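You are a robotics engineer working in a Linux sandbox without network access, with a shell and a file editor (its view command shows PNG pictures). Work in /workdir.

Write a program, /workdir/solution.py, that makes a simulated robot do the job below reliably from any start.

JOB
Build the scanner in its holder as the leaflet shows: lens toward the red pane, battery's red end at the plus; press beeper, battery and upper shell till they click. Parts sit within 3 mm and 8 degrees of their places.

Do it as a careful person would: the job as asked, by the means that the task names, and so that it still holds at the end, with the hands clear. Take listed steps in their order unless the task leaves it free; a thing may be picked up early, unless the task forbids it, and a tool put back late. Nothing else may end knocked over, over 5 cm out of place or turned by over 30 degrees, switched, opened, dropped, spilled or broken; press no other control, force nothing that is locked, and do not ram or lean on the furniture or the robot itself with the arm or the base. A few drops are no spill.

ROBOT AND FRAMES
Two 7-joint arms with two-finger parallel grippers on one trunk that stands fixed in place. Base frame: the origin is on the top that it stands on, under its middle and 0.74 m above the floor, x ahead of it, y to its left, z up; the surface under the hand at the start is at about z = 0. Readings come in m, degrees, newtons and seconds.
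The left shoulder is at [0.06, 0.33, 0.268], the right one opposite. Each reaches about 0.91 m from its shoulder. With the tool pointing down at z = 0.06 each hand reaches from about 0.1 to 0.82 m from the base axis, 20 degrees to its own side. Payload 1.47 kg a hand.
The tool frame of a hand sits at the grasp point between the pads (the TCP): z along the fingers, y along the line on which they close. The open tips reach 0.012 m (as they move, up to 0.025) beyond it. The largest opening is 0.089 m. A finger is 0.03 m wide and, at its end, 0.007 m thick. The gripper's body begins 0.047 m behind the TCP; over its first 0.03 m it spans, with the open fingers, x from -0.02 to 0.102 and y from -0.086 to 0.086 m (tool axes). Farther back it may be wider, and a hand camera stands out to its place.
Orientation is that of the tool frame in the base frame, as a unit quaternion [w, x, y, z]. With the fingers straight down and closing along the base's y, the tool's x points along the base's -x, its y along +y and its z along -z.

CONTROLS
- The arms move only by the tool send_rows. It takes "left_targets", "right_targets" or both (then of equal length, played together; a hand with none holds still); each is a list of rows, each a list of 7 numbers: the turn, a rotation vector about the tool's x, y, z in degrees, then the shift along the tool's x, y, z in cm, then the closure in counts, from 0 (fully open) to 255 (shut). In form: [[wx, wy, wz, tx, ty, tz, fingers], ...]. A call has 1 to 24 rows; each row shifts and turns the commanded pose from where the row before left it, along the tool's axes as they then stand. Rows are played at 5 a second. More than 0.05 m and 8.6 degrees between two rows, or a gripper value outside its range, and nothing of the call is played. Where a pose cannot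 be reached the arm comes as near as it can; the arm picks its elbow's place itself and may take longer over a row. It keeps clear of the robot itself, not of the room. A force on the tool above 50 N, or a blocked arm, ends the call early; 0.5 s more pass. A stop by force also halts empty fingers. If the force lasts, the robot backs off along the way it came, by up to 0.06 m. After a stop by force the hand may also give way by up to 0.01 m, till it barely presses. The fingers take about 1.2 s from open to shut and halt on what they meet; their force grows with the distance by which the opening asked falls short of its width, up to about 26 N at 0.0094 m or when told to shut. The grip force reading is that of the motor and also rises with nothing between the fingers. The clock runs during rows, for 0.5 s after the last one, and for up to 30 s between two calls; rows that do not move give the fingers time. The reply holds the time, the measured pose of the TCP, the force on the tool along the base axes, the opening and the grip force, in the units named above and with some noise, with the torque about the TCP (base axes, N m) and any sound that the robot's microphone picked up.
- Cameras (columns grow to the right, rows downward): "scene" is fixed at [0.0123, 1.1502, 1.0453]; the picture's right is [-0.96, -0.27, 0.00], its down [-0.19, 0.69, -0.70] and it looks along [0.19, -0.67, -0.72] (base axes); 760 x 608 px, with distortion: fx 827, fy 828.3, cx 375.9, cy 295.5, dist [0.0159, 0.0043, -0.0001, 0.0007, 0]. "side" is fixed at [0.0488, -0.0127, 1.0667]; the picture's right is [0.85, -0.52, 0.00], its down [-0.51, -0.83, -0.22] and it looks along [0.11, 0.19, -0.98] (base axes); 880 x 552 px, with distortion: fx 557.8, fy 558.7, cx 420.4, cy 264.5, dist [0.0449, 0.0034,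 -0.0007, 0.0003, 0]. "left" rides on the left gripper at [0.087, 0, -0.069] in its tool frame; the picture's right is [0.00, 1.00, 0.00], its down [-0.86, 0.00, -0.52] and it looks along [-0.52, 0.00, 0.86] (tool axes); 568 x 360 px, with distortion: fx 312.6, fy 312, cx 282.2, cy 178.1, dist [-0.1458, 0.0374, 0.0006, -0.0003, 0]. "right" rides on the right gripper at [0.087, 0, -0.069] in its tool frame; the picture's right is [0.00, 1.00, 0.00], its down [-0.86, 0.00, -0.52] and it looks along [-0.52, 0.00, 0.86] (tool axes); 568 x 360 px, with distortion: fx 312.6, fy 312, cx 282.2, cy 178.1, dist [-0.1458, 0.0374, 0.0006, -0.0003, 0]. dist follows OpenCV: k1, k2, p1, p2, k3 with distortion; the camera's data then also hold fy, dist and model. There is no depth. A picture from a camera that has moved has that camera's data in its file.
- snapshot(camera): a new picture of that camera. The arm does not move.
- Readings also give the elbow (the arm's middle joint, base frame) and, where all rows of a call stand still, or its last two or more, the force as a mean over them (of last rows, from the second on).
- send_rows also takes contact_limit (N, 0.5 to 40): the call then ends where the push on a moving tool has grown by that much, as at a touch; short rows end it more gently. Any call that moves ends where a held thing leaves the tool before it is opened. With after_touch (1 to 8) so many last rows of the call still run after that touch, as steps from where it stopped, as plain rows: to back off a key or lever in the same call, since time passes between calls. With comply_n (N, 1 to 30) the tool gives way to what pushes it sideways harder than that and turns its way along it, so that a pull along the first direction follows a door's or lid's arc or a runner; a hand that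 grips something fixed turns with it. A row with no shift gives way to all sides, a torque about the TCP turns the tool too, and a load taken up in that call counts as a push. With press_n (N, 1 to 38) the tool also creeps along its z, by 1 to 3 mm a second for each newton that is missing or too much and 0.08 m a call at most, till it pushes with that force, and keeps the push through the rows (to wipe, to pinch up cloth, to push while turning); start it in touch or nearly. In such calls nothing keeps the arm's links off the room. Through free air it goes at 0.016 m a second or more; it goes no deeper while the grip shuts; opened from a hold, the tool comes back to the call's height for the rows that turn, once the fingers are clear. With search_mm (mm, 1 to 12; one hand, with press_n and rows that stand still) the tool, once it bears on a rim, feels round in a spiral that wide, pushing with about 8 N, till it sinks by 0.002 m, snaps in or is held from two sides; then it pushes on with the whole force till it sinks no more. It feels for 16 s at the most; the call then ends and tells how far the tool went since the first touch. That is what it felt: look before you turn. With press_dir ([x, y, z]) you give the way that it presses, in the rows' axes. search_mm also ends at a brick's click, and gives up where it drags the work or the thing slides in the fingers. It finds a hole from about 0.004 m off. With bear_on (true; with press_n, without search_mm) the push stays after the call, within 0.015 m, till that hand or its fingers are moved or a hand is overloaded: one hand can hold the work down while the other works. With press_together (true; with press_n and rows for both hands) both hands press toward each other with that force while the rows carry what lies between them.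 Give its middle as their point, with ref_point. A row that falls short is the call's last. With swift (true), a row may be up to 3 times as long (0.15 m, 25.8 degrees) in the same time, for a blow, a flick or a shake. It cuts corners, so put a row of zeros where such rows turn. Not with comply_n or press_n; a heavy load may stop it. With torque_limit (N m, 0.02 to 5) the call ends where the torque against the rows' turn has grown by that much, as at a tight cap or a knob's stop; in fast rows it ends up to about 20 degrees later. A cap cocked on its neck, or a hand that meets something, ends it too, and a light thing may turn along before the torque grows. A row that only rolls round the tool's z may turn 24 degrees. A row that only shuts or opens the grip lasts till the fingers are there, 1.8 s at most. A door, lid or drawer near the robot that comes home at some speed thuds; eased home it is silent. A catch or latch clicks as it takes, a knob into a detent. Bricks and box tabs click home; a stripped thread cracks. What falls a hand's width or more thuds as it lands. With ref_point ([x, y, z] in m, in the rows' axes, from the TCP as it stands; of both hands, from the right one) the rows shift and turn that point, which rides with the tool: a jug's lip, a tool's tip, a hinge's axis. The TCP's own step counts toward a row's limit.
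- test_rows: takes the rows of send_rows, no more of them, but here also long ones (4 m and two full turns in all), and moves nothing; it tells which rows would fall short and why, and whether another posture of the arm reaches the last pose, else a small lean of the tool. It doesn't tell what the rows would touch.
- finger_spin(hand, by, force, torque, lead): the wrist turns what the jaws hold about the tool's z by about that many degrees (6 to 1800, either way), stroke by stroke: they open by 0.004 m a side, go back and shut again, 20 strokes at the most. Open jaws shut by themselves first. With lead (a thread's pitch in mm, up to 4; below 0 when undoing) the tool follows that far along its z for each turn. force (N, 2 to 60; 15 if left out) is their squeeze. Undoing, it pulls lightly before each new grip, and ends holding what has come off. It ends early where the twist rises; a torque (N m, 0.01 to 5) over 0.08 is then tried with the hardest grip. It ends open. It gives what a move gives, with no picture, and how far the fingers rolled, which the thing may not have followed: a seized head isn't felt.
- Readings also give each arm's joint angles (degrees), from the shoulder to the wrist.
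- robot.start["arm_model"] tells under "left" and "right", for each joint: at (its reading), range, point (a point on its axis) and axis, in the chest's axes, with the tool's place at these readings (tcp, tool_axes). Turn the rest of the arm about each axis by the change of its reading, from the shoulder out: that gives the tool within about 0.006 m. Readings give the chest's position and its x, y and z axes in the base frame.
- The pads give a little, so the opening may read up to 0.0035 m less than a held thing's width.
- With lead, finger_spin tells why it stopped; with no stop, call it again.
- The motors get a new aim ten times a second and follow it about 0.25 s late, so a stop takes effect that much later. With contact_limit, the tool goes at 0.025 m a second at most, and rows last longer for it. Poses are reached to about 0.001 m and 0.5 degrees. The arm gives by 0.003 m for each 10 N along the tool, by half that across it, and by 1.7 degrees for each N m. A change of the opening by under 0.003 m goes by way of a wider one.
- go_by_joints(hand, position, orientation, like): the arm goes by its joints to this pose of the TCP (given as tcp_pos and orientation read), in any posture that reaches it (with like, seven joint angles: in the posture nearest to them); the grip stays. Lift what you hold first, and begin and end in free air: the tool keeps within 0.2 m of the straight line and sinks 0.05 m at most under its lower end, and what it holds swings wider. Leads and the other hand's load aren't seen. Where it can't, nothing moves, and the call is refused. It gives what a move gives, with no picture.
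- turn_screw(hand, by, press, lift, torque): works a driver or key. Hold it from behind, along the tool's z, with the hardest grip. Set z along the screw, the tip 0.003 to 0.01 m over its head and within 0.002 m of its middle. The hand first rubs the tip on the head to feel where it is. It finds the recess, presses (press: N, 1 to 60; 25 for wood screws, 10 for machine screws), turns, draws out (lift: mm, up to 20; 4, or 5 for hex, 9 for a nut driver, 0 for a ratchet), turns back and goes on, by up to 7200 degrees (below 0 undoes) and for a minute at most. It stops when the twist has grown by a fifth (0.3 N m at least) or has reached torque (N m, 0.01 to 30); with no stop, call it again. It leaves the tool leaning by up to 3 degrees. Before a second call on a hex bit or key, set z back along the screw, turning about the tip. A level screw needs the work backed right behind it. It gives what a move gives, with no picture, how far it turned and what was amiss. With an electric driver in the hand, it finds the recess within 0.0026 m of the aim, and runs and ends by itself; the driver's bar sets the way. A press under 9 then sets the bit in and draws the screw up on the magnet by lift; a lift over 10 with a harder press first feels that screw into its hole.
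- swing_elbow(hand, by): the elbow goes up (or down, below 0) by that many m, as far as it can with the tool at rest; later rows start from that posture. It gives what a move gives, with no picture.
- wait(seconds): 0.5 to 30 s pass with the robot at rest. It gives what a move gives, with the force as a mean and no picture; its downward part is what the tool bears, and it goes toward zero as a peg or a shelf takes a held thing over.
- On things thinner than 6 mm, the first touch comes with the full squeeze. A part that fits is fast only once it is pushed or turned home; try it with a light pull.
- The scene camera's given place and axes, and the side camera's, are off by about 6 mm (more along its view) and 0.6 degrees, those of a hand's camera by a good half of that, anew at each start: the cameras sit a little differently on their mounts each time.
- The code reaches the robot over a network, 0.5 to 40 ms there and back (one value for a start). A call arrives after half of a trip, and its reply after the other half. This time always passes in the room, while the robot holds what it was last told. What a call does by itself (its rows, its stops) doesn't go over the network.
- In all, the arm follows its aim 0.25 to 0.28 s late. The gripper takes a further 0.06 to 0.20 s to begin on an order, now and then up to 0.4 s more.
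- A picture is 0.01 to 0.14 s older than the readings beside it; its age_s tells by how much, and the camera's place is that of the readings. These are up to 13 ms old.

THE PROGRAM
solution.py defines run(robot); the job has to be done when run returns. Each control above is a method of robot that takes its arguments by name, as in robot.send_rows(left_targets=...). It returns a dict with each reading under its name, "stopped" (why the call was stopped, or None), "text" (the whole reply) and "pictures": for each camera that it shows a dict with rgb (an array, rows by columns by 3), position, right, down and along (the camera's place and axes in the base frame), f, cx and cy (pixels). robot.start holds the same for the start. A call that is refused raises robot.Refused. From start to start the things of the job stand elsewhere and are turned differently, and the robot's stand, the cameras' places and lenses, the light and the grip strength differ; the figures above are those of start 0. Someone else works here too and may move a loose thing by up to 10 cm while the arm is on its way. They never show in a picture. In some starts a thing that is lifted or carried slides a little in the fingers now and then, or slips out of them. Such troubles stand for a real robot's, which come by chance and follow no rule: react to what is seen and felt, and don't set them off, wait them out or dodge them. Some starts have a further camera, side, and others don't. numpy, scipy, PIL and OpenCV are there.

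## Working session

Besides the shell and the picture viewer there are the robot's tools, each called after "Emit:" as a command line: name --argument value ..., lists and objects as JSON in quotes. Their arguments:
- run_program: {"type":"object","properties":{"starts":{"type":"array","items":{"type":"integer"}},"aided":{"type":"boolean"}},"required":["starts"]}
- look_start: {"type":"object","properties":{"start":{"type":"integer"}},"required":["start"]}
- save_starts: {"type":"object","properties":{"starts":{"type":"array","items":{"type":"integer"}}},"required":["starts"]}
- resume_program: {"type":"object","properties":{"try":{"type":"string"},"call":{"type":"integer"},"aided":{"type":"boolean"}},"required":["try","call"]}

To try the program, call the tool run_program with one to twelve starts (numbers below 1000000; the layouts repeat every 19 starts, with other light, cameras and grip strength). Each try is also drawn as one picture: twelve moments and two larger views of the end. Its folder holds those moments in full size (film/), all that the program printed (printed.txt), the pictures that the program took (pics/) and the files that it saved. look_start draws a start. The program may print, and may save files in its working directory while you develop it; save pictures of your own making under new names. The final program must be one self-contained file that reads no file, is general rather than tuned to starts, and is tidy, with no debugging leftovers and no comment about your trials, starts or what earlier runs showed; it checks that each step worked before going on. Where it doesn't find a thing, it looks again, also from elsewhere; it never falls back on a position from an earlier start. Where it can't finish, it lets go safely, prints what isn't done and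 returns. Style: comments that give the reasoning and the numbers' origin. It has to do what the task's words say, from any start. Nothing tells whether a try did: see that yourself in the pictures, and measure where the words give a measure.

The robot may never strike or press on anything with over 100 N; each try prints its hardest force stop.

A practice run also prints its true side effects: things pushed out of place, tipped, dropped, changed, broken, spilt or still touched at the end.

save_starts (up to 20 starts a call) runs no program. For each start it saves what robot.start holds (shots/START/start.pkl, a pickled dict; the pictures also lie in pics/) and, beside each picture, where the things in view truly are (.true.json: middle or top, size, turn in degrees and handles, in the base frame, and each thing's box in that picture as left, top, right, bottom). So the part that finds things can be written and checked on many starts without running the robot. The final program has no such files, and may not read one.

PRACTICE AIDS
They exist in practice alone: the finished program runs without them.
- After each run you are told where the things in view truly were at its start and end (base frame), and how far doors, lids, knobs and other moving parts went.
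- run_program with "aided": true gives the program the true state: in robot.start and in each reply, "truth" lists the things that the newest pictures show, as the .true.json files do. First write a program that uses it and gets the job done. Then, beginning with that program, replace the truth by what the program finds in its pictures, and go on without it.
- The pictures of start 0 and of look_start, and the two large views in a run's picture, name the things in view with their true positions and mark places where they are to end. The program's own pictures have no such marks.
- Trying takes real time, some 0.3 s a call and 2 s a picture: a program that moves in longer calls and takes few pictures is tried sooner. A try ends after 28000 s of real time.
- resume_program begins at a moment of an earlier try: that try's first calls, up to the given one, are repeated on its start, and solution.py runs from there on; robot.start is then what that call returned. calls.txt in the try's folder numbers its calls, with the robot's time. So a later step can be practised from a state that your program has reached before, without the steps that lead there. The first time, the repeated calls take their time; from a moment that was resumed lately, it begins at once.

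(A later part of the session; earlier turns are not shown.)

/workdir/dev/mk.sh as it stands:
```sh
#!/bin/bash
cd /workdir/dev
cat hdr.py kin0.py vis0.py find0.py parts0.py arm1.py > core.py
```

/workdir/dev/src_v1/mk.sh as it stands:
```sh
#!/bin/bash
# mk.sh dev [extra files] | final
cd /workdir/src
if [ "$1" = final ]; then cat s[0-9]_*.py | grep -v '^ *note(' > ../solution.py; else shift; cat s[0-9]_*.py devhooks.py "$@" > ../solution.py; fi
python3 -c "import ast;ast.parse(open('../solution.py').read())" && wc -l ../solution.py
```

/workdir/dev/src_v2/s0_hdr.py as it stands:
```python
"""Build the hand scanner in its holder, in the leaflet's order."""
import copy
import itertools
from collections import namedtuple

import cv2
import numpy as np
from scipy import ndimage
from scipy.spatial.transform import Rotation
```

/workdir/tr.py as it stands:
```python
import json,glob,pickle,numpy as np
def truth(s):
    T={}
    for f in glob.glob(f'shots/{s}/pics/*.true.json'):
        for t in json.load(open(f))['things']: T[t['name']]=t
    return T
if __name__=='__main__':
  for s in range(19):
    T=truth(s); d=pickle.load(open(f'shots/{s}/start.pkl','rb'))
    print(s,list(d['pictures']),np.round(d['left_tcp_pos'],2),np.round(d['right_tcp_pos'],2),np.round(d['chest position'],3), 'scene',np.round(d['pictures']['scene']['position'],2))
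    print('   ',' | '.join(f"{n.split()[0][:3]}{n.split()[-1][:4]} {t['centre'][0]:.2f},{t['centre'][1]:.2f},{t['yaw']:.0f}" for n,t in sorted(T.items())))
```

```bash
cd /workdir; ls; ls src; wc -l src/*.py solution.py; cat src/mk.sh; python3 tr.py | tail -30
```

```text
dev
gam.py
lg.py
mont.py
pics
runs
shots
solution.py
src
start0
tr.py
devhooks.py
e1.py
ed.py
lib.py
mk.sh
old_s2.txt
s0_hdr.py
s1_geo.py
s2_things.py
s3_vis.py
s4_table.py
s4b_fallen.py
s5_kin.py
s6_arm.py
s7_plan.py
s8_job.py
t1.py
t10.py
t11.py
t12.py
t13.py
t14.py
t15.py
t16.py
t17.py
t18.py
t19.py
t2.py
t20.py
t21.py
t3.py
t4.py
t5.py
t6.py
t7.py
t8.py
t9.py
x1.py
x2.py
x3.py
x4.py
    70 src/devhooks.py
    47 src/e1.py
     3 src/ed.py
    24 src/lib.py
    11 src/s0_hdr.py
   197 src/s1_geo.py
   187 src/s2_things.py
   313 src/s3_vis.py
   151 src/s4_table.py
   109 src/s4b_fallen.py
    75 src/s5_kin.py
   387 src/s6_arm.py
   167 src/s7_plan.py
   440 src/s8_job.py
    19 src/t1.py
    17 src/t10.py
    14 src/t11.py
    15 src/t12.py
    16 src/t13.py
    11 src/t14.py
    11 src/t15.py
    32 src/t16.py
    23 src/t17.py
    13 src/t18.py
    15 src/t19.py
    31 src/t2.py
    18 src/t20.py
     9 src/t21.py
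    19 src/t3.py
    12 src/t4.py
    12 src/t5.py
     4 src/t6.py
    29 src/t7.py
    18 src/t8.py
    17 src/t9.py
    24 src/x1.py
    17 src/x2.py
    29 src/x3.py
    26 src/x4.py
  2107 solution.py
  4739 total
#!/bin/bash
# mk.sh dev [extra files] | final
cd /workdir/src
if [ "$1" = final ]; then cat s[0-9]*_*.py | grep -v '^ *note(' > ../solution.py; else shift; cat s[0-9]*_*.py devhooks.py "$@" > ../solution.py; fi
python3 -c "import ast;ast.parse(open('../solution.py').read())" && wc -l ../solution.py
4 ['scene', 'right', 'left', 'side'] [0.43 0.17 0.3 ] [ 0.44 -0.13  0.29] [ 0.    -0.     0.268] scene [ 0.47 -0.74  0.48]
    blabeep 0.16,-0.20,-22 | blubatt 0.31,-0.13,-94 | chaplat 0.36,-0.08,-94 | greboar 0.29,-0.27,171 | grelens 0.31,-0.08,-94 | lealeaf 0.60,0.07,-90 | lowshel 0.40,0.21,43 | oratrig 0.46,-0.25,-93 | redpane 0.27,-0.07,-94 | scaengi 0.14,-0.02,156 | smarack 0.31,-0.10,-94 | uppshel 0.46,0.44,-145 | whiswit 0.31,-0.32,-104
5 ['scene', 'right', 'left', 'side'] [0.38 0.09 0.31] [ 0.45 -0.3   0.26] [-0.     0.     0.268] scene [-0.08  0.07  1.05]
    blabeep 0.29,-0.26,-3 | blubatt 0.16,-0.17,-76 | chaplat 0.19,-0.10,-76 | greboar 0.16,-0.29,-174 | grelens 0.14,-0.12,-76 | lealeaf 0.55,-0.00,-87 | lowshel 0.20,0.20,103 | oratrig 0.22,-0.38,-15 | redpane 0.10,-0.13,-76 | scaengi 0.31,-0.29,101 | smarack 0.15,-0.14,-76 | uppshel 0.31,0.38,-70 | whiswit 0.44,-0.24,-131
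6 ['scene', 'right', 'left', 'side'] [0.33 0.5  0.35] [0.46 0.02 0.24] [-0.     0.     0.268] scene [ 0.35 -0.58  0.65]
    blabeep 0.32,-0.07,-102 | blubatt 0.29,0.01,-93 | chaplat 0.34,0.07,-93 | greboar 0.49,0.03,53 | grelens 0.30,0.07,-93 | lealeaf 0.61,0.29,-92 | lowshel 0.36,0.44,68 | oratrig 0.37,-0.08,-34 | redpane 0.25,0.07,-93 | scaengi 0.11,0.03,154 | smarack 0.30,0.04,-93 | uppshel 0.10,0.59,-95 | whiswit 0.21,-0.16,76
7 ['scene', 'right', 'left', 'side'] [0.37 0.14 0.32] [ 0.43 -0.18  0.26] [-0.    -0.     0.268] scene [-0.02 -0.12  1.11]
    blabeep 0.16,-0.31,-80 | blubatt 0.32,-0.20,-75 | chaplat 0.34,-0.14,-75 | greboar 0.06,-0.14,-162 | grelens 0.30,-0.15,-75 | lealeaf 0.59,-0.03,-88 | lowshel 0.37,0.20,36 | oratrig 0.17,0.08,126 | redpane 0.26,-0.16,-75 | scaengi 0.27,-0.28,49 | smarack 0.31,-0.18,-75 | uppshel 0.36,0.48,-1 | whiswit 0.45,-0.10,-159
8 ['scene', 'right', 'left', 'side'] [0.45 0.12 0.25] [ 0.42 -0.19  0.24] [-0.    -0.     0.268] scene [-0.24 -0.33  1.  ]
    blabeep 0.11,-0.23,-112 | blubatt 0.35,-0.21,-89 | chaplat 0.40,-0.15,-89 | greboar 0.13,-0.04,-167 | grelens 0.35,-0.15,-89 | lealeaf 0.60,0.07,-90 | lowshel 0.34,0.22,96 | oratrig 0.47,-0.05,-118 | redpane 0.31,-0.15,-89 | scaengi 0.39,-0.07,154 | smarack 0.35,-0.18,-89 | uppshel 0.32,0.41,147 | whiswit 0.56,-0.32,-167
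9 ['scene', 'right', 'left', 'side'] [0.39 0.06 0.31] [ 0.37 -0.28  0.34] [ 0.    -0.     0.268] scene [-0.17 -0.44  0.91]
    blabeep 0.14,-0.17,-88 | blubatt 0.24,-0.32,-107 | chaplat 0.30,-0.28,-107 | greboar 0.37,-0.39,-172 | grelens 0.25,-0.27,-107 | lealeaf 0.58,-0.01,-89 | lowshel 0.28,0.11,-59 | oratrig 0.32,-0.17,-134 | redpane 0.21,-0.26,-107 | scaengi 0.38,-0.32,115 | smarack 0.25,-0.29,-107 | uppshel 0.39,0.32,119 | whiswit 0.45,-0.26,61
10 ['scene', 'right', 'left', 'side'] [0.43 0.17 0.31] [ 0.37 -0.12  0.3 ] [-0.    -0.     0.268] scene [-0.21 -0.4   0.85]
    blabeep 0.34,-0.33,-127 | blubatt 0.29,-0.21,-73 | chaplat 0.32,-0.15,-73 | greboar 0.05,-0.25,17 | grelens 0.28,-0.16,-73 | lealeaf 0.54,0.09,-90 | lowshel 0.25,0.29,-95 | oratrig 0.23,-0.06,44 | redpane 0.23,-0.17,-73 | scaengi 0.35,-0.07,-176 | smarack 0.28,-0.18,-73 | uppshel 0.28,0.48,-111 | whiswit 0.40,-0.14,96
11 ['scene', 'right', 'left', 'side'] [0.36 0.14 0.33] [ 0.44 -0.15  0.27] [0.    0.    0.268] scene [-0.21 -0.37  0.92]
    blabeep 0.09,-0.04,164 | blubatt 0.23,-0.20,-87 | chaplat 0.27,-0.14,-87 | greboar 0.27,-0.29,98 | grelens 0.23,-0.14,-87 | lealeaf 0.51,-0.06,-100 | lowshel 0.18,0.17,-168 | oratrig 0.06,-0.12,52 | redpane 0.18,-0.14,-87 | scaengi 0.08,-0.00,-144 | smarack 0.23,-0.17,-87 | uppshel 0.31,0.42,-76 | whiswit 0.23,-0.37,-38
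12 ['scene', 'right', 'left', 'side'] [0.38 0.27 0.32] [ 0.38 -0.07  0.32] [-0.     0.     0.268] scene [-0.21  0.48  0.96]
    blabeep 0.17,-0.20,90 | blubatt 0.31,-0.14,-100 | chaplat 0.36,-0.09,-100 | greboar 0.28,-0.38,163 | grelens 0.32,-0.08,-100 | lealeaf 0.60,0.06,-89 | lowshel 0.33,0.28,-81 | oratrig 0.03,-0.24,-158 | redpane 0.27,-0.07,-100 | scaengi 0.11,-0.01,52 | smarack 0.31,-0.11,-100 | uppshel 0.34,0.49,-107 | whiswit 0.15,-0.11,51
13 ['scene', 'right', 'left', 'side'] [0.43 0.17 0.25] [ 0.42 -0.19  0.3 ] [-0.     0.     0.268] scene [-0.01 -0.44  0.88]
    blabeep 0.32,-0.31,19 | blubatt 0.16,-0.10,-113 | chaplat 0.22,-0.07,-113 | greboar 0.36,-0.12,166 | grelens 0.18,-0.05,-113 | lealeaf 0.57,0.07,-88 | lowshel 0.19,0.18,121 | oratrig 0.35,-0.18,-29 | redpane 0.14,-0.04,-113 | scaengi 0.25,-0.31,176 | smarack 0.17,-0.08,-113 | uppshel 0.21,0.40,-100 | whiswit 0.44,-0.03,-166
14 ['scene', 'right', 'left', 'side'] [0.38 0.08 0.29] [ 0.42 -0.19  0.3 ] [-0.    -0.     0.268] scene [0.58 0.74 0.66]
    blabeep 0.17,-0.25,-27 | blubatt 0.40,-0.21,-69 | chaplat 0.42,-0.14,-69 | greboar 0.10,-0.09,79 | grelens 0.38,-0.16,-69 | lealeaf 0.61,0.07,-92 | lowshel 0.28,0.23,-98 | oratrig 0.47,0.04,111 | redpane 0.34,-0.17,-69 | scaengi 0.23,-0.08,-102 | smarack 0.39,-0.18,-69 | uppshel 0.32,0.41,79 | whiswit 0.27,-0.40,-18
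15 ['scene', 'right', 'left', 'side'] [0.54 0.03 0.3 ] [ 0.37 -0.28  0.33] [-0.     0.     0.268] scene [ 0.6  -0.68  0.78]
    blabeep 0.43,-0.21,-126 | blubatt 0.28,-0.25,-84 | chaplat 0.32,-0.19,-84 | greboar 0.13,-0.15,-27 | grelens 0.27,-0.20,-84 | lealeaf 0.60,-0.05,-93 | lowshel 0.28,0.11,81 | oratrig 0.34,-0.40,-158 | redpane 0.23,-0.20,-84 | scaengi 0.45,-0.43,24 | smarack 0.28,-0.22,-84 | uppshel 0.39,0.40,-52 | whiswit 0.19,-0.41,-37
16 ['scene', 'right', 'left', 'side'] [0.45 0.47 0.29] [0.46 0.03 0.3 ] [0.    0.    0.268] scene [-0.43 -0.44  0.35]
    blabeep 0.16,-0.15,69 | blubatt 0.20,0.07,-87 | chaplat 0.24,0.13,-87 | greboar 0.25,-0.04,52 | grelens 0.20,0.13,-87 | lealeaf 0.61,0.23,-90 | lowshel 0.33,0.47,-62 | oratrig 0.47,0.35,-179 | redpane 0.15,0.12,-87 | scaengi 0.37,0.00,-10 | smarack 0.20,0.10,-87 | uppshel 0.11,0.62,-74 | whiswit 0.40,0.13,78
17 ['scene', 'right', 'left', 'side'] [0.41 0.21 0.29] [ 0.38 -0.09  0.33] [ 0.    -0.     0.268] scene [-0.12 -0.3   0.92]
    blabeep 0.17,-0.05,-42 | blubatt 0.27,-0.22,-81 | chaplat 0.30,-0.16,-81 | greboar 0.12,-0.18,-43 | grelens 0.26,-0.17,-81 | lealeaf 0.55,0.05,-97 | lowshel 0.19,0.23,-88 | oratrig 0.21,-0.30,123 | redpane 0.21,-0.17,-81 | scaengi 0.32,-0.09,-55 | smarack 0.26,-0.19,-81 | uppshel 0.30,0.46,-80 | whiswit 0.38,-0.13,-55
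18 ['scene', 'right', 'left', 'side'] [0.35 0.53 0.35] [0.39 0.03 0.29] [-0.     0.     0.268] scene [0.04 1.06 0.69]
    blabeep 0.07,0.11,-129 | blubatt 0.29,0.04,-80 | chaplat 0.32,0.10,-80 | greboar 0.46,-0.12,-160 | grelens 0.28,0.09,-80 | lealeaf 0.61,0.26,-91 | lowshel 0.38,0.41,79 | oratrig 0.22,0.36,-116 | redpane 0.23,0.08,-80 | scaengi 0.47,0.16,-7 | smarack 0.28,0.07,-80 | uppshel 0.17,0.53,-157 | whiswit 0.37,-0.06,-59
```

```bash
cd /workdir/src; cat s0_hdr.py s1_geo.py s2_things.py
```

```text
"""Build the hand scanner in its holder, in the leaflet's order."""
import copy
import itertools
import re
from collections import Counter, namedtuple

import cv2
import numpy as np
from scipy import ndimage
from scipy.spatial.transform import Rotation

MM = 1e-3
UP = np.array([0.0, 0.0, 1.0])


class Failed(Exception):
    """A step did not work out; the text says how."""


# -------------------------------------------------------------------------------------------------
# Geometry. Lengths are in m and angles in degrees, unless a comment or a name says otherwise.

def unit(v):
    v = np.asarray(v, float)
    return v / np.maximum(np.linalg.norm(v, axis=-1, keepdims=True), 1e-12)


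def spin(axis, angle):
    """Rotation matrices about an axis; both arguments may be stacks."""
    vec = np.asarray(axis, float) * np.radians(angle)[..., None]
    return Rotation.from_rotvec(vec.reshape(-1, 3)).as_matrix().reshape(vec.shape[:-1] + (3, 3))


def apply(R, v):
    return np.einsum("...ij,...j->...i", R, v)


def dot(a, b):
    return (a * b).sum(-1)


def wrap(angle):
    return (angle + 180) % 360 - 180


def angle_about(axis, a, b):
    """The turn about an axis that takes a to b."""
    return np.degrees(np.arctan2(dot(axis, np.cross(a, b)), dot(a, b) - dot(a, axis) * dot(b, axis)))


def bearing(v):
    return float(np.degrees(np.arctan2(v[1], v[0])))


def grid(xs, ys):
    return np.stack(np.meshgrid(xs, ys), -1)


class Pose:
    """A rigid placement: rotation R and translation t."""

    def __init__(self, R=np.eye(3), t=(0, 0, 0)):
        self.R, self.t = np.array(R, float), np.array(t, float)

    @staticmethod
    def flat(x, y, z=0.0, yaw=0.0):
        return Pose(spin(UP, yaw), (x, y, z))

    def __mul__(self, other):
        return Pose(self.R @ other.R, self.R @ other.t + self.t)

    def __call__(self, points):
        return np.asarray(points, float) @ self.R.T + self.t

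    def inv(self):
        return Pose(self.R.T, -self.R.T @ self.t)

    def shifted(self, by):
        return Pose(self.R, self.t + by)

    def raised(self, by):
        return self.shifted(UP * by)

    @property
    def yaw(self):
        return bearing((self.R[0, 0] + self.R[1, 1], self.R[1, 0] - self.R[0, 1]))

    @property
    def tilt(self):
        return float(np.degrees(np.arccos(np.clip(self.R[2, 2], -1, 1))))

    def gap(self, other):
        """Distance and angle to another pose."""
        return (float(np.linalg.norm(self.t - other.t)),
                float(np.degrees(Rotation.from_matrix(self.R.T @ other.R).magnitude())))


def at(x, y, z=0.0, yaw=0.0):
    """A placement given in mm and degrees."""
    return Pose.flat(x * MM, y * MM, z * MM, yaw)


def about_x(angle):
    return Pose(spin([1, 0, 0], angle))


def about_y(angle):
    return Pose(spin([0, 1, 0], angle))


def rect(x0, x1, y0, y1):
    return np.array([(x0, y0), (x1, y0), (x1, y1), (x0, y1)], float)


def circle(x, y, radius, sides=24):
    a = np.arange(sides) * 2 * np.pi / sides
    return np.c_[x + radius * np.cos(a), y + radius * np.sin(a)]


def inside(points, polygon):
    """Which of the 2D points lie inside the polygon."""
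    a, b = polygon, np.roll(polygon, -1, 0)
    x, y = points[:, None, 0], points[:, None, 1]
    slope = (b[:, 0] - a[:, 0]) / np.where(a[:, 1] == b[:, 1], 1, b[:, 1] - a[:, 1])
    return (((a[:, 1] > y) != (b[:, 1] > y)) & (x < a[:, 0] + (y - a[:, 1]) * slope)).sum(1) % 2 == 1


class Prism:
    """An outline (mm) drawn out from z0 to z1; with z0 == z1 it is a flat mark.

    edges says which of its edges show in pictures: t(op), b(ottom), u(pright).
    Without a colour it may look like anything.
    """

    def __init__(self, outline, z0, z1, colour=None, edges="tbu", place=Pose()):
        v = np.array(outline, float) * MM
        if np.sum(v[:, 0] * np.roll(v[:, 1], -1) - v[:, 1] * np.roll(v[:, 0], -1)) < 0:
            v = v[::-1]
        self.v, self.e, self.z0, self.z1 = v, np.roll(v, -1, 0) - v, z0 * MM, z1 * MM
        self.colour, self.edges, self.place = colour, edges, place
        self.corners = place(np.vstack([np.c_[v, np.full(len(v), z)] for z in (self.z0, self.z1)]))

    def edge_list(self):
        """(from, to, one face's normal, the other's, whether it shows only as a silhouette)."""
        n = unit(np.c_[self.e[:, 1], -self.e[:, 0], np.zeros(len(self.v))])
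        flat = self.z0 == self.z1
        for i, (a, e) in enumerate(zip(self.v, self.e)):
            if "t" in self.edges:
                yield np.r_[a, self.z1], np.r_[a + e, self.z1], UP, UP if flat else n[i], False
            if "b" in self.edges and not flat:
                yield np.r_[a, self.z0], np.r_[a + e, self.z0], -UP, n[i], False
            if "u" in self.edges and not flat:
                yield np.r_[a, self.z0], np.r_[a, self.z1], n[i - 1], n[i], n[i - 1] @ n[i] > 0.6

    def hit(self, eye, rays):
        """At which multiple of its length each ray from the eye meets the prism; inf if it misses."""
        p, d = self.place.inv()(eye), rays @ self.place.R
        d[d == 0] = 1e-15
        box = (np.array([[*self.v.min(0), self.z0], [*self.v.max(0), self.z1]])[:, None] - p) / d
        near = np.flatnonzero(box.min(0).max(1) <= box.max(0).min(1) + 1e-9)
        d, w = d[near], self.v - p[:2]
        det = d[:, None, 0] * self.e[:, 1] - d[:, None, 1] * self.e[:, 0] + 1e-18
        t = (w[:, 0] * self.e[:, 1] - w[:, 1] * self.e[:, 0]) / det
        s = (w[:, 0] * d[:, None, 1] - w[:, 1] * d[:, None, 0]) / det
        z = p[2] + t * d[:, None, 2]
        side = np.where((t > 0) & (s >= 0) & (s <= 1) & (z >= self.z0) & (z <= self.z1), t, np.inf).min(1)
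        cap = (np.clip(p[2], self.z0, self.z1) - p[2]) / d[:, 2]
        depth = np.full(len(rays), np.inf)
        depth[near] = np.where((cap > 0) & inside(p[:2] + cap[:, None] * d[:, :2], self.v), cap, side)
        return depth


class Shape:
    """A thing made of prisms, with points sampled along its edges every so many mm."""

    def __init__(self, prisms, spacing=1.2):
        self.prisms = prisms
        self.solids = [p for p in prisms if p.z1 > p.z0]
        self.corners = np.vstack([p.corners for p in prisms])
        self.colours = sorted({p.colour for p in prisms if p.colour})
        rows = []
        for prism in prisms:
            R = prism.place.R
            for a, b, n1, n2, smooth in prism.edge_list():
                count = max(1, round(np.linalg.norm(b - a) / (spacing * MM)))
                for s in (np.arange(count) + 0.5) / count:
                    rows.append(np.r_[prism.place(a + s * (b - a)), R @ unit(b - a), R @ n1, R @ n2, smooth])
        rows = np.array(rows).reshape(-1, 13)
        self.points, self.along, self.n1, self.n2 = (rows[:, i:i + 3] for i in (0, 3, 6, 9))
        self.smooth = rows[:, 12] > 0

    def placed(self, pose):
        return [Prism(p.v / MM, p.z0 / MM, p.z1 / MM, p.colour, p.edges, pose * p.place) for p in self.prisms]

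    def paint(self, eye, rays):
        """For each ray: whether it meets the shape, and the colour of what it meets first."""
        depth = np.array([prism.hit(eye, rays) for prism in self.prisms])
        met = np.isfinite(depth.min(0))
        return met, np.where(met, np.array([str(p.colour) for p in self.prisms])[depth.argmin(0)], "")

    def visible(self, pose, view, others=()):
        """Indices of the edge points that the view shows, with others (shape, pose) in the way."""
        eye = pose.inv()(view.pose.t)
        f1, f2 = dot(eye - self.points, self.n1) > 0, dot(eye - self.points, self.n2) > 0
        keep = np.flatnonzero(np.where(self.smooth, f1 != f2, f1 | f2))
        keep = keep[view.shows(pose(self.points[keep]))]
        lifted = self.points[keep] + 0.05 * MM * (self.n1[keep] + self.n2[keep])
        return keep[~view.is_hidden(pose(lifted), [(self, pose), *others])]


# -------------------------------------------------------------------------------------------------
# The things. Sizes are in mm, measured in the hand cameras' pictures. Each thing's frame lies under
# the middle of its bounding box; the holder shares the frame of the shell that it takes.

class Part(Shape):
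    """A part of the scanner.

    seat: its place in the lower shell's frame. grip: where the middle between the fingertips goes,
    with the fingers closing along its y. width: what they meet there (mm). period: the turn that
    leaves the part looking the same. axis: 1 or 2 if it is round about its y or z. cues: the marks
    that tell its faces apart, each as the face's normal and two spots on it with their colours.
    in_rack: where the rack keeps it. press: where to press it (mm) if it has to click. guided: the
    height over its seat (mm) under which a push leads it in rather than tilting it in the fingers.
    low: the height under which it is in, given that the hold is known to a millimetre or so.
    """

    def __init__(self, name, prisms, seat, grip, width, period=360, axis=None, cues=(), in_rack=None,
                 press=(), guided=9, low=2.5):
        super().__init__(prisms)
        self.name, self.seat, self.grip, self.width = name, seat, grip, width * MM
        self.period, self.axis, self.in_rack, self.press = period, axis, in_rack, np.array(press) * MM
        self.cues, self.guided, self.low = cues, guided * MM, low * MM
        self.middle, self.size = (self.corners.min(0) + self.corners.max(0)) / 2, np.ptp(self.corners, axis=0)

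    def turned(self, pose, R):
        """The pose after a turn about the part's middle, given in its own axes."""
        return pose * Pose(R, self.middle - R @ self.middle)

    def twins(self, pose):
        """All poses in which the part looks as it does in this one."""
        return [pose * at(0, 0, 0, turn) for turn in range(0, 360, self.period)]

    def is_near(self, pose, other, distance, angle):
        """Whether two poses differ by less than that, as far as one could tell."""
        if self.axis is None:
            turn = min(twin.gap(other)[1] for twin in self.twins(pose))
        else:
            turn = np.degrees(np.arccos(np.clip(pose.R[:, self.axis] @ other.R[:, self.axis], -1, 1)))
        return turn < angle and np.linalg.norm(pose(self.middle) - other(self.middle)) < distance

    def unrolled(self, pose):
        """The same pose, with a round part rolled so that one of its cross axes is level."""
        if self.axis is None or abs(pose.R[2, self.axis]) > 0.999:
            return pose
        axis, top = np.roll(np.eye(3), -self.axis, 0)[:2]
        return self.turned(pose, spin(axis, angle_about(axis, top, pose.R[2])))


def block(x0, x1, y0, y1, z0, z1, colour, edges="tbu", place=Pose()):
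    return Prism(rect(x0, x1, y0, y1), z0, z1, colour, edges, place)


def mark(outline, z, colour, place=Pose(), edges="t"):
    return Prism(outline, z, z, colour, edges, place)


def pocket(x0, x1, y0, y1, z0, z1, place=Pose()):
    """The four thin walls of a pocket in the shell; only their crests show."""
    walls = [(x0, x0 + 1, y0, y1), (x1 - 1, x1, y0, y1), (x0, x1, y0, y0 + 1), (x0, x1, y1 - 1, y1)]
    return [block(*wall, z0, z1, "shell", "t", place) for wall in walls]


OUTLINE = [(-38.3, 87.5), (-42.5, 85.1), (-52.2, 48.4), (-49.1, 43.2), (-7.7, 32.8), (2.0, 26.2), (2.0, -68.4),
           (-2.8, -75.8), (-2.8, -83.3), (1.2, -87.4), (39.2, -87.4), (43.2, -83.1), (43.2, -75.6), (38.0, -68.1),
           (38.0, 16.8), (47.2, 31.0), (51.8, 47.8), (50.8, 58.3), (42.3, 66.9)]
BEVELLED = [(-37.6, 85.6), (-41.1, 83.9), (-50.4, 48.6), (-48.0, 44.6), (-7.1, 34.3), (3.6, 27.0), (3.6, -68.8),
            (-1.2, -76.2), (-1.2, -82.6), (1.9, -85.9), (38.4, -85.9), (41.6, -82.5), (41.6, -76.0),
            (36.4, -68.5), (36.4, 17.3), (45.7, 31.6), (50.2, 48.0), (49.3, 57.6), (41.5, 65.4)]
LOWER_WALLS = [
    [(-50.3, 54.7), (-52, 48.3), (-48.9, 43.2), (-7.5, 32.7), (2.1, 26.3), (2.1, 21.2), (4.3, 21.2), (4.3, 27.5),
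     (-6.7, 34.9), (-47.1, 45.1), (-49.4, 48.9), (-48, 54.1)],
    [(2.2, 4), (2.1, -68.3), (-2.8, -75.9), (-2.8, -83.3), (1.3, -87.5), (10.5, -87.5), (10.5, -85), (2, -85),
     (-0.5, -82.4), (-0.5, -76.6), (4.4, -69), (4.5, 4)],
    [(29.7, -87.4), (39.2, -87.4), (43.1, -83.2), (43.1, -75.8), (37.9, -68.2), (37.9, 16.7), (47.3, 31.3),
     (51.8, 47.6), (50.8, 58.2), (42.6, 66.5), (24, 71.2), (23.4, 69), (41.3, 64.5), (48.6, 57.2), (49.5, 47.4),
     (45.3, 32.4), (35.6, 17.2), (35.6, -69), (40.6, -76.4), (40.6, -82.1), (38.1, -84.9), (29.7, -84.9)],
    [(15.4, 74.2), (-37.6, 87.6), (-42.2, 84.9), (-43.8, 78.8), (-41.5, 78.2), (-40.2, 83.4), (-37.4, 85),
     (14.8, 71.8)]]
HEAD = at(0, 0, 0, -15)  # the scanner's head is bent against its handle
PLATE_TOP, RACK_TOP = 12.0, 8.0  # of the holder and the rack
FLOOR, RIM = 4.8, 16.6  # of the lower shell

LOWER = Part(
    "lower shell",
    [Prism(OUTLINE, 2.3, FLOOR, "shell", "b"), Prism(BEVELLED, 0, 2.3, "shell", ""),
     mark(rect(12, 28, -16.5, -5.5), FLOOR + 0.1, "plus")]
    + pocket(-52.1, -25.4, 38.4, 66.1, FLOOR, 12.8, HEAD) + pocket(12.7, 27.4, 2.7, 22.4, FLOOR, 11.7)
    + [Prism(wall, FLOOR, RIM, "shell", "t") for wall in LOWER_WALLS]
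    # The board's posts, the battery's clips and contacts, then the five tongues that guide the upper shell.
    + [Prism(circle(x, y, radius, 8), FLOOR, top, "shell", "")
       for x, y in ((-4.3, 49.2), (38, 48)) for radius, top in ((3.7, 8.7), (1.2, 13))]
    + [block(x - 1.5, x + 1.5, y - 4, y + 4, FLOOR, 19, "shell", "") for x in (9, 31) for y in (-20, -53)]
    + [block(15, 25, y - 0.6, y + 0.6, FLOOR, 20.5, None, "t") for y in (-3.2, -71.5)]
    + [block(-40.5, -31.5, y - 1, y + 1, FLOOR, 22, "shell", "", HEAD) for y in (34, 70)]
    + [block(31.5, 33.5, 44.5, 54, FLOOR, 22, "shell", "", HEAD)]
    + [block(x - 1, x + 1, -66, -57, FLOOR, 22, "shell", "") for x in (6.5, 33.5)],
    seat=Pose(), grip=at(20, -25, 5, 90), width=36, guided=8)

# The seated parts stand 9 to 11 mm over the shell's rim, so the fingertips take their top 8 mm.
# Grips are set off sideways where the 30 mm wide fingers would land on a neighbour, and the three
# plates are held by their ends because no finger fits in beside their faces.
# The engine's lens sits in its black front, which looks along -x and so toward the pane.
ENGINE = Part(
    "scan engine",
    [block(-10.3, 10.3, -10.75, 10.75, 0, 22, "metal"), mark(rect(-10.3, -3.3, -9.5, 9.5), 22.1, "black"),
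     mark(rect(2.5, 22, -9.5, 9.5), 10.4, "black", about_y(-90), ""),
     mark(circle(14.3, 0, 5.3, 16), 10.8, "glass", about_y(-90))],
    seat=HEAD * at(-38.78, 52.27, FLOOR), grip=at(0, 0, 14, 90), width=20.6,
    cues=[(UP, ("black", (-6.8, 0, 22)), ("metal", (1, 0, 22))),
          ((-1, 0, 0), ("glass", (-10.8, 0, 14.3)), ("black", (-10.4, 0, 5.8)))])
PANE = Part(
    "red pane", [block(-14.9, 14.9, -1.9, 1.9, 0, 23, "ruby")],
    seat=HEAD * at(-57.5, 52.27, FLOOR, 90), grip=at(0, 4, 15, 90), width=30, period=180,
    in_rack=at(-24.6, -45, RACK_TOP))
LENS = Part(
    "lamp lens", [block(-6.9, 6.9, -1.9, 1.9, 0, 23, "lime")],
    seat=HEAD * at(0.15, 70.1, FLOOR), grip=at(0, 0, 15, 90), width=14, period=180, in_rack=at(-24.6, 0, RACK_TOP))
BOARD = Part(
    "circuit board",
    [block(-25.6, 25.6, -12.6, 12.6, 0, 1.6, "green", "t")]
    + [mark(circle(x, y, 2.4), 1.7, None) for x, y in ((-20.7, -6.0), (20.45, 3.9))]
    + [mark(rect(*chip), 2.4, None)
       for chip in ((-23.6, -18.5, 1.4, 8.7), (18.9, 23.1, -9.7, -4.4), (1.8, 9, 7.8, 11.1))]
    + [Prism(circle(9, -2, 8), 1.6, 6, None, "t"), mark(circle(9, -2, 6.3), 6.1, "green"),
       block(-15.5, -1.8, -7.7, 7.7, 1.6, 17, "metal", "tu")],
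    seat=HEAD * at(3.78, 52.3, 8.8), grip=at(-8.65, -3, 10, 90), width=13.7, guided=5)
BEEPER = Part(
    "beeper", [Prism(circle(0, 0, 5.45), 0, 16, "black"), mark(circle(0, 0, 1.9, 12), 16.1, "gold")],
    seat=BOARD.seat * at(9, -2, 1.6), grip=at(7, -0.4, 10.5, -3), width=11, period=30, axis=2,
    cues=[(UP, ("gold", (0, 0, 16)), ("black", (3.8, 0, 16)))], press=[(7, 0, 16)])
SWITCH = Part(
    "trigger switch",
    [block(-4.5, 4.5, -7, 7, 0, 21, "white")]
    + [mark(rect(12.3, 16.1, -1.9, 1.9), 4.6, "plus", at(0, 0, 0, turn) * about_y(-90)) for turn in (0, 180)],
    seat=at(20, 12.56, FLOOR), grip=at(0, 3, 14, 90), width=9, period=180,
    cues=[((side, 0, 0), ("plus", (4.5 * side, 0, 14.2)), ("white", (4.5 * side, 0, 18.5))) for side in (1, -1)])
TRIGGER = Part(
    "trigger",
    [Prism([(8.4, -10.8), (8.4, 10.8), (4.5, 10.8), (4.5, 7.3), (-4.4, 7.3), (-5.6, 1.1), (-8.7, -6.1), (-8.3, -7.3),
            (4.5, -7.3), (4.5, -10.8)], 0, 22, "orange")],
    seat=at(0.45, 12.56, FLOOR), grip=at(-2, 0, 14), width=21.6)
# The battery's red end and the shell's plus both lie toward +y.
BATTERY = Part(
    "battery",
    [Prism(circle(0, 0, 9), y0, y1, colour, place=at(0, 0, 9) * about_x(-90))
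     for y0, y1, colour in ((-32.5, 20, "blue"), (20, 32.5, "red"))],
    seat=at(20.04, -37.2, 7.6), grip=at(0, 0, 6, 90), width=18, axis=1, in_rack=at(30.7, 0, RACK_TOP),
    cues=[(n, ("red", np.add((0, 26, 9), 9 * n)), ("blue", np.add((0, -26, 9), 9 * n)))
          for n in apply(spin([0, 1, 0], np.arange(0.0, 360, 90)), UP)],
    press=[(0, 0, 18)], guided=8, low=5.5)  # the fingers land on the shell's rim 4 mm before the battery is down
CONTACT = Part(
    "contact plate",
    [block(-11.9, 11.9, -1.9, 1.9, 0, 23, "steel")]
    + [block(x, x + 5.2, -2, 2, 4.3, 23.1, "gold", "bu") for x in (-7.6, 2.4)],
    seat=at(20.08, -82.2, FLOOR), grip=at(0, -4, 15, 90), width=24, period=180, in_rack=at(-24.6, 45, RACK_TOP),
    cues=[((0, side, 0), ("gold", (5, 2 * side, 20.8)), ("steel", (0, 2 * side, 20.8))) for side in (1, -1)])
UPPER = Part(
    "upper shell",
    [Prism(OUTLINE, 0, 15.5, "shell", "tb"), Prism(BEVELLED, 15.5, 17, "shell", ""),
     mark(rect(-22, 22, -9, 9), 17.1, "label", at(0.4, 54.2, 0, -15))]
    + [mark(rect(9.2, 31.3, -10.9 - 8 * k, -7.9 - 8 * k), 17.1, "shell") for k in range(7)],
    seat=at(0, 0, 16.7), grip=at(20, -13, 5, 90), width=36,
    press=[(18, 15, 17), (-25, 60, 17), (28, 48, 17), (20, -62, 17)], guided=8, low=3)

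# In the leaflet's order.
PARTS = [LOWER, ENGINE, PANE, LENS, BOARD, BEEPER, SWITCH, TRIGGER, BATTERY, CONTACT, UPPER]

HOLDER = Shape(
    [block(-71.6, 71.5, -102.8, 106.2, 0, PLATE_TOP, "steel", ""), mark(OUTLINE, PLATE_TOP + 0.01, "yellow")]
    + [Prism(circle(x, y, 5, 8), PLATE_TOP, PLATE_TOP + 11, None, "")
       for x, y in ((-47, 85), (-13.5, 87), (-28, 34.5), (54, 37.5), (-2.5, -61), (44, -61), (6.5, -91), (34.7, -91))])
RACK = Shape(
    [block(-55, 55, -70, 70, 0, RACK_TOP, "wood", "t")]
    + [block(x, x + 4, -28, 28, RACK_TOP, 13, "wood", "t") for x in (16.9, 40.6)]
    + [block(-24.6 + side * half - 3, -24.6 + side * half + 3, y - 4.5, y + 4.5, RACK_TOP, 16, "wood", "")
       for y, half in ((-45, 14.9), (0, 6.9), (45, 11.9)) for side in (1, -1)])
# The empty rack looks nearly the same from both ends; with its parts it does not.
FULL_RACK = Shape(RACK.prisms + [prism for part in (BATTERY, PANE, LENS) for prism in part.placed(part.in_rack)])

# The leaflet is a leaning sheet on a flat foot; its frame lies under the middle of its lower edge.
# Only its lowest strip counts for colour, since the rest is full of print.
LEAFLET_WIDTH, LEAFLET_HEIGHT, LEAFLET_SLOPE = 420.0, 265.0, 60.0
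LEAFLET = Shape([mark(rect(-210, 210, 0, 306), -0.1, None, about_x(LEAFLET_SLOPE)),
                 mark(rect(-210, 210, 0, 70), 0, "paper", about_x(LEAFLET_SLOPE), ""),
                 mark(rect(-210, 210, 0, 193), 0, None, edges="")], spacing=5)
```

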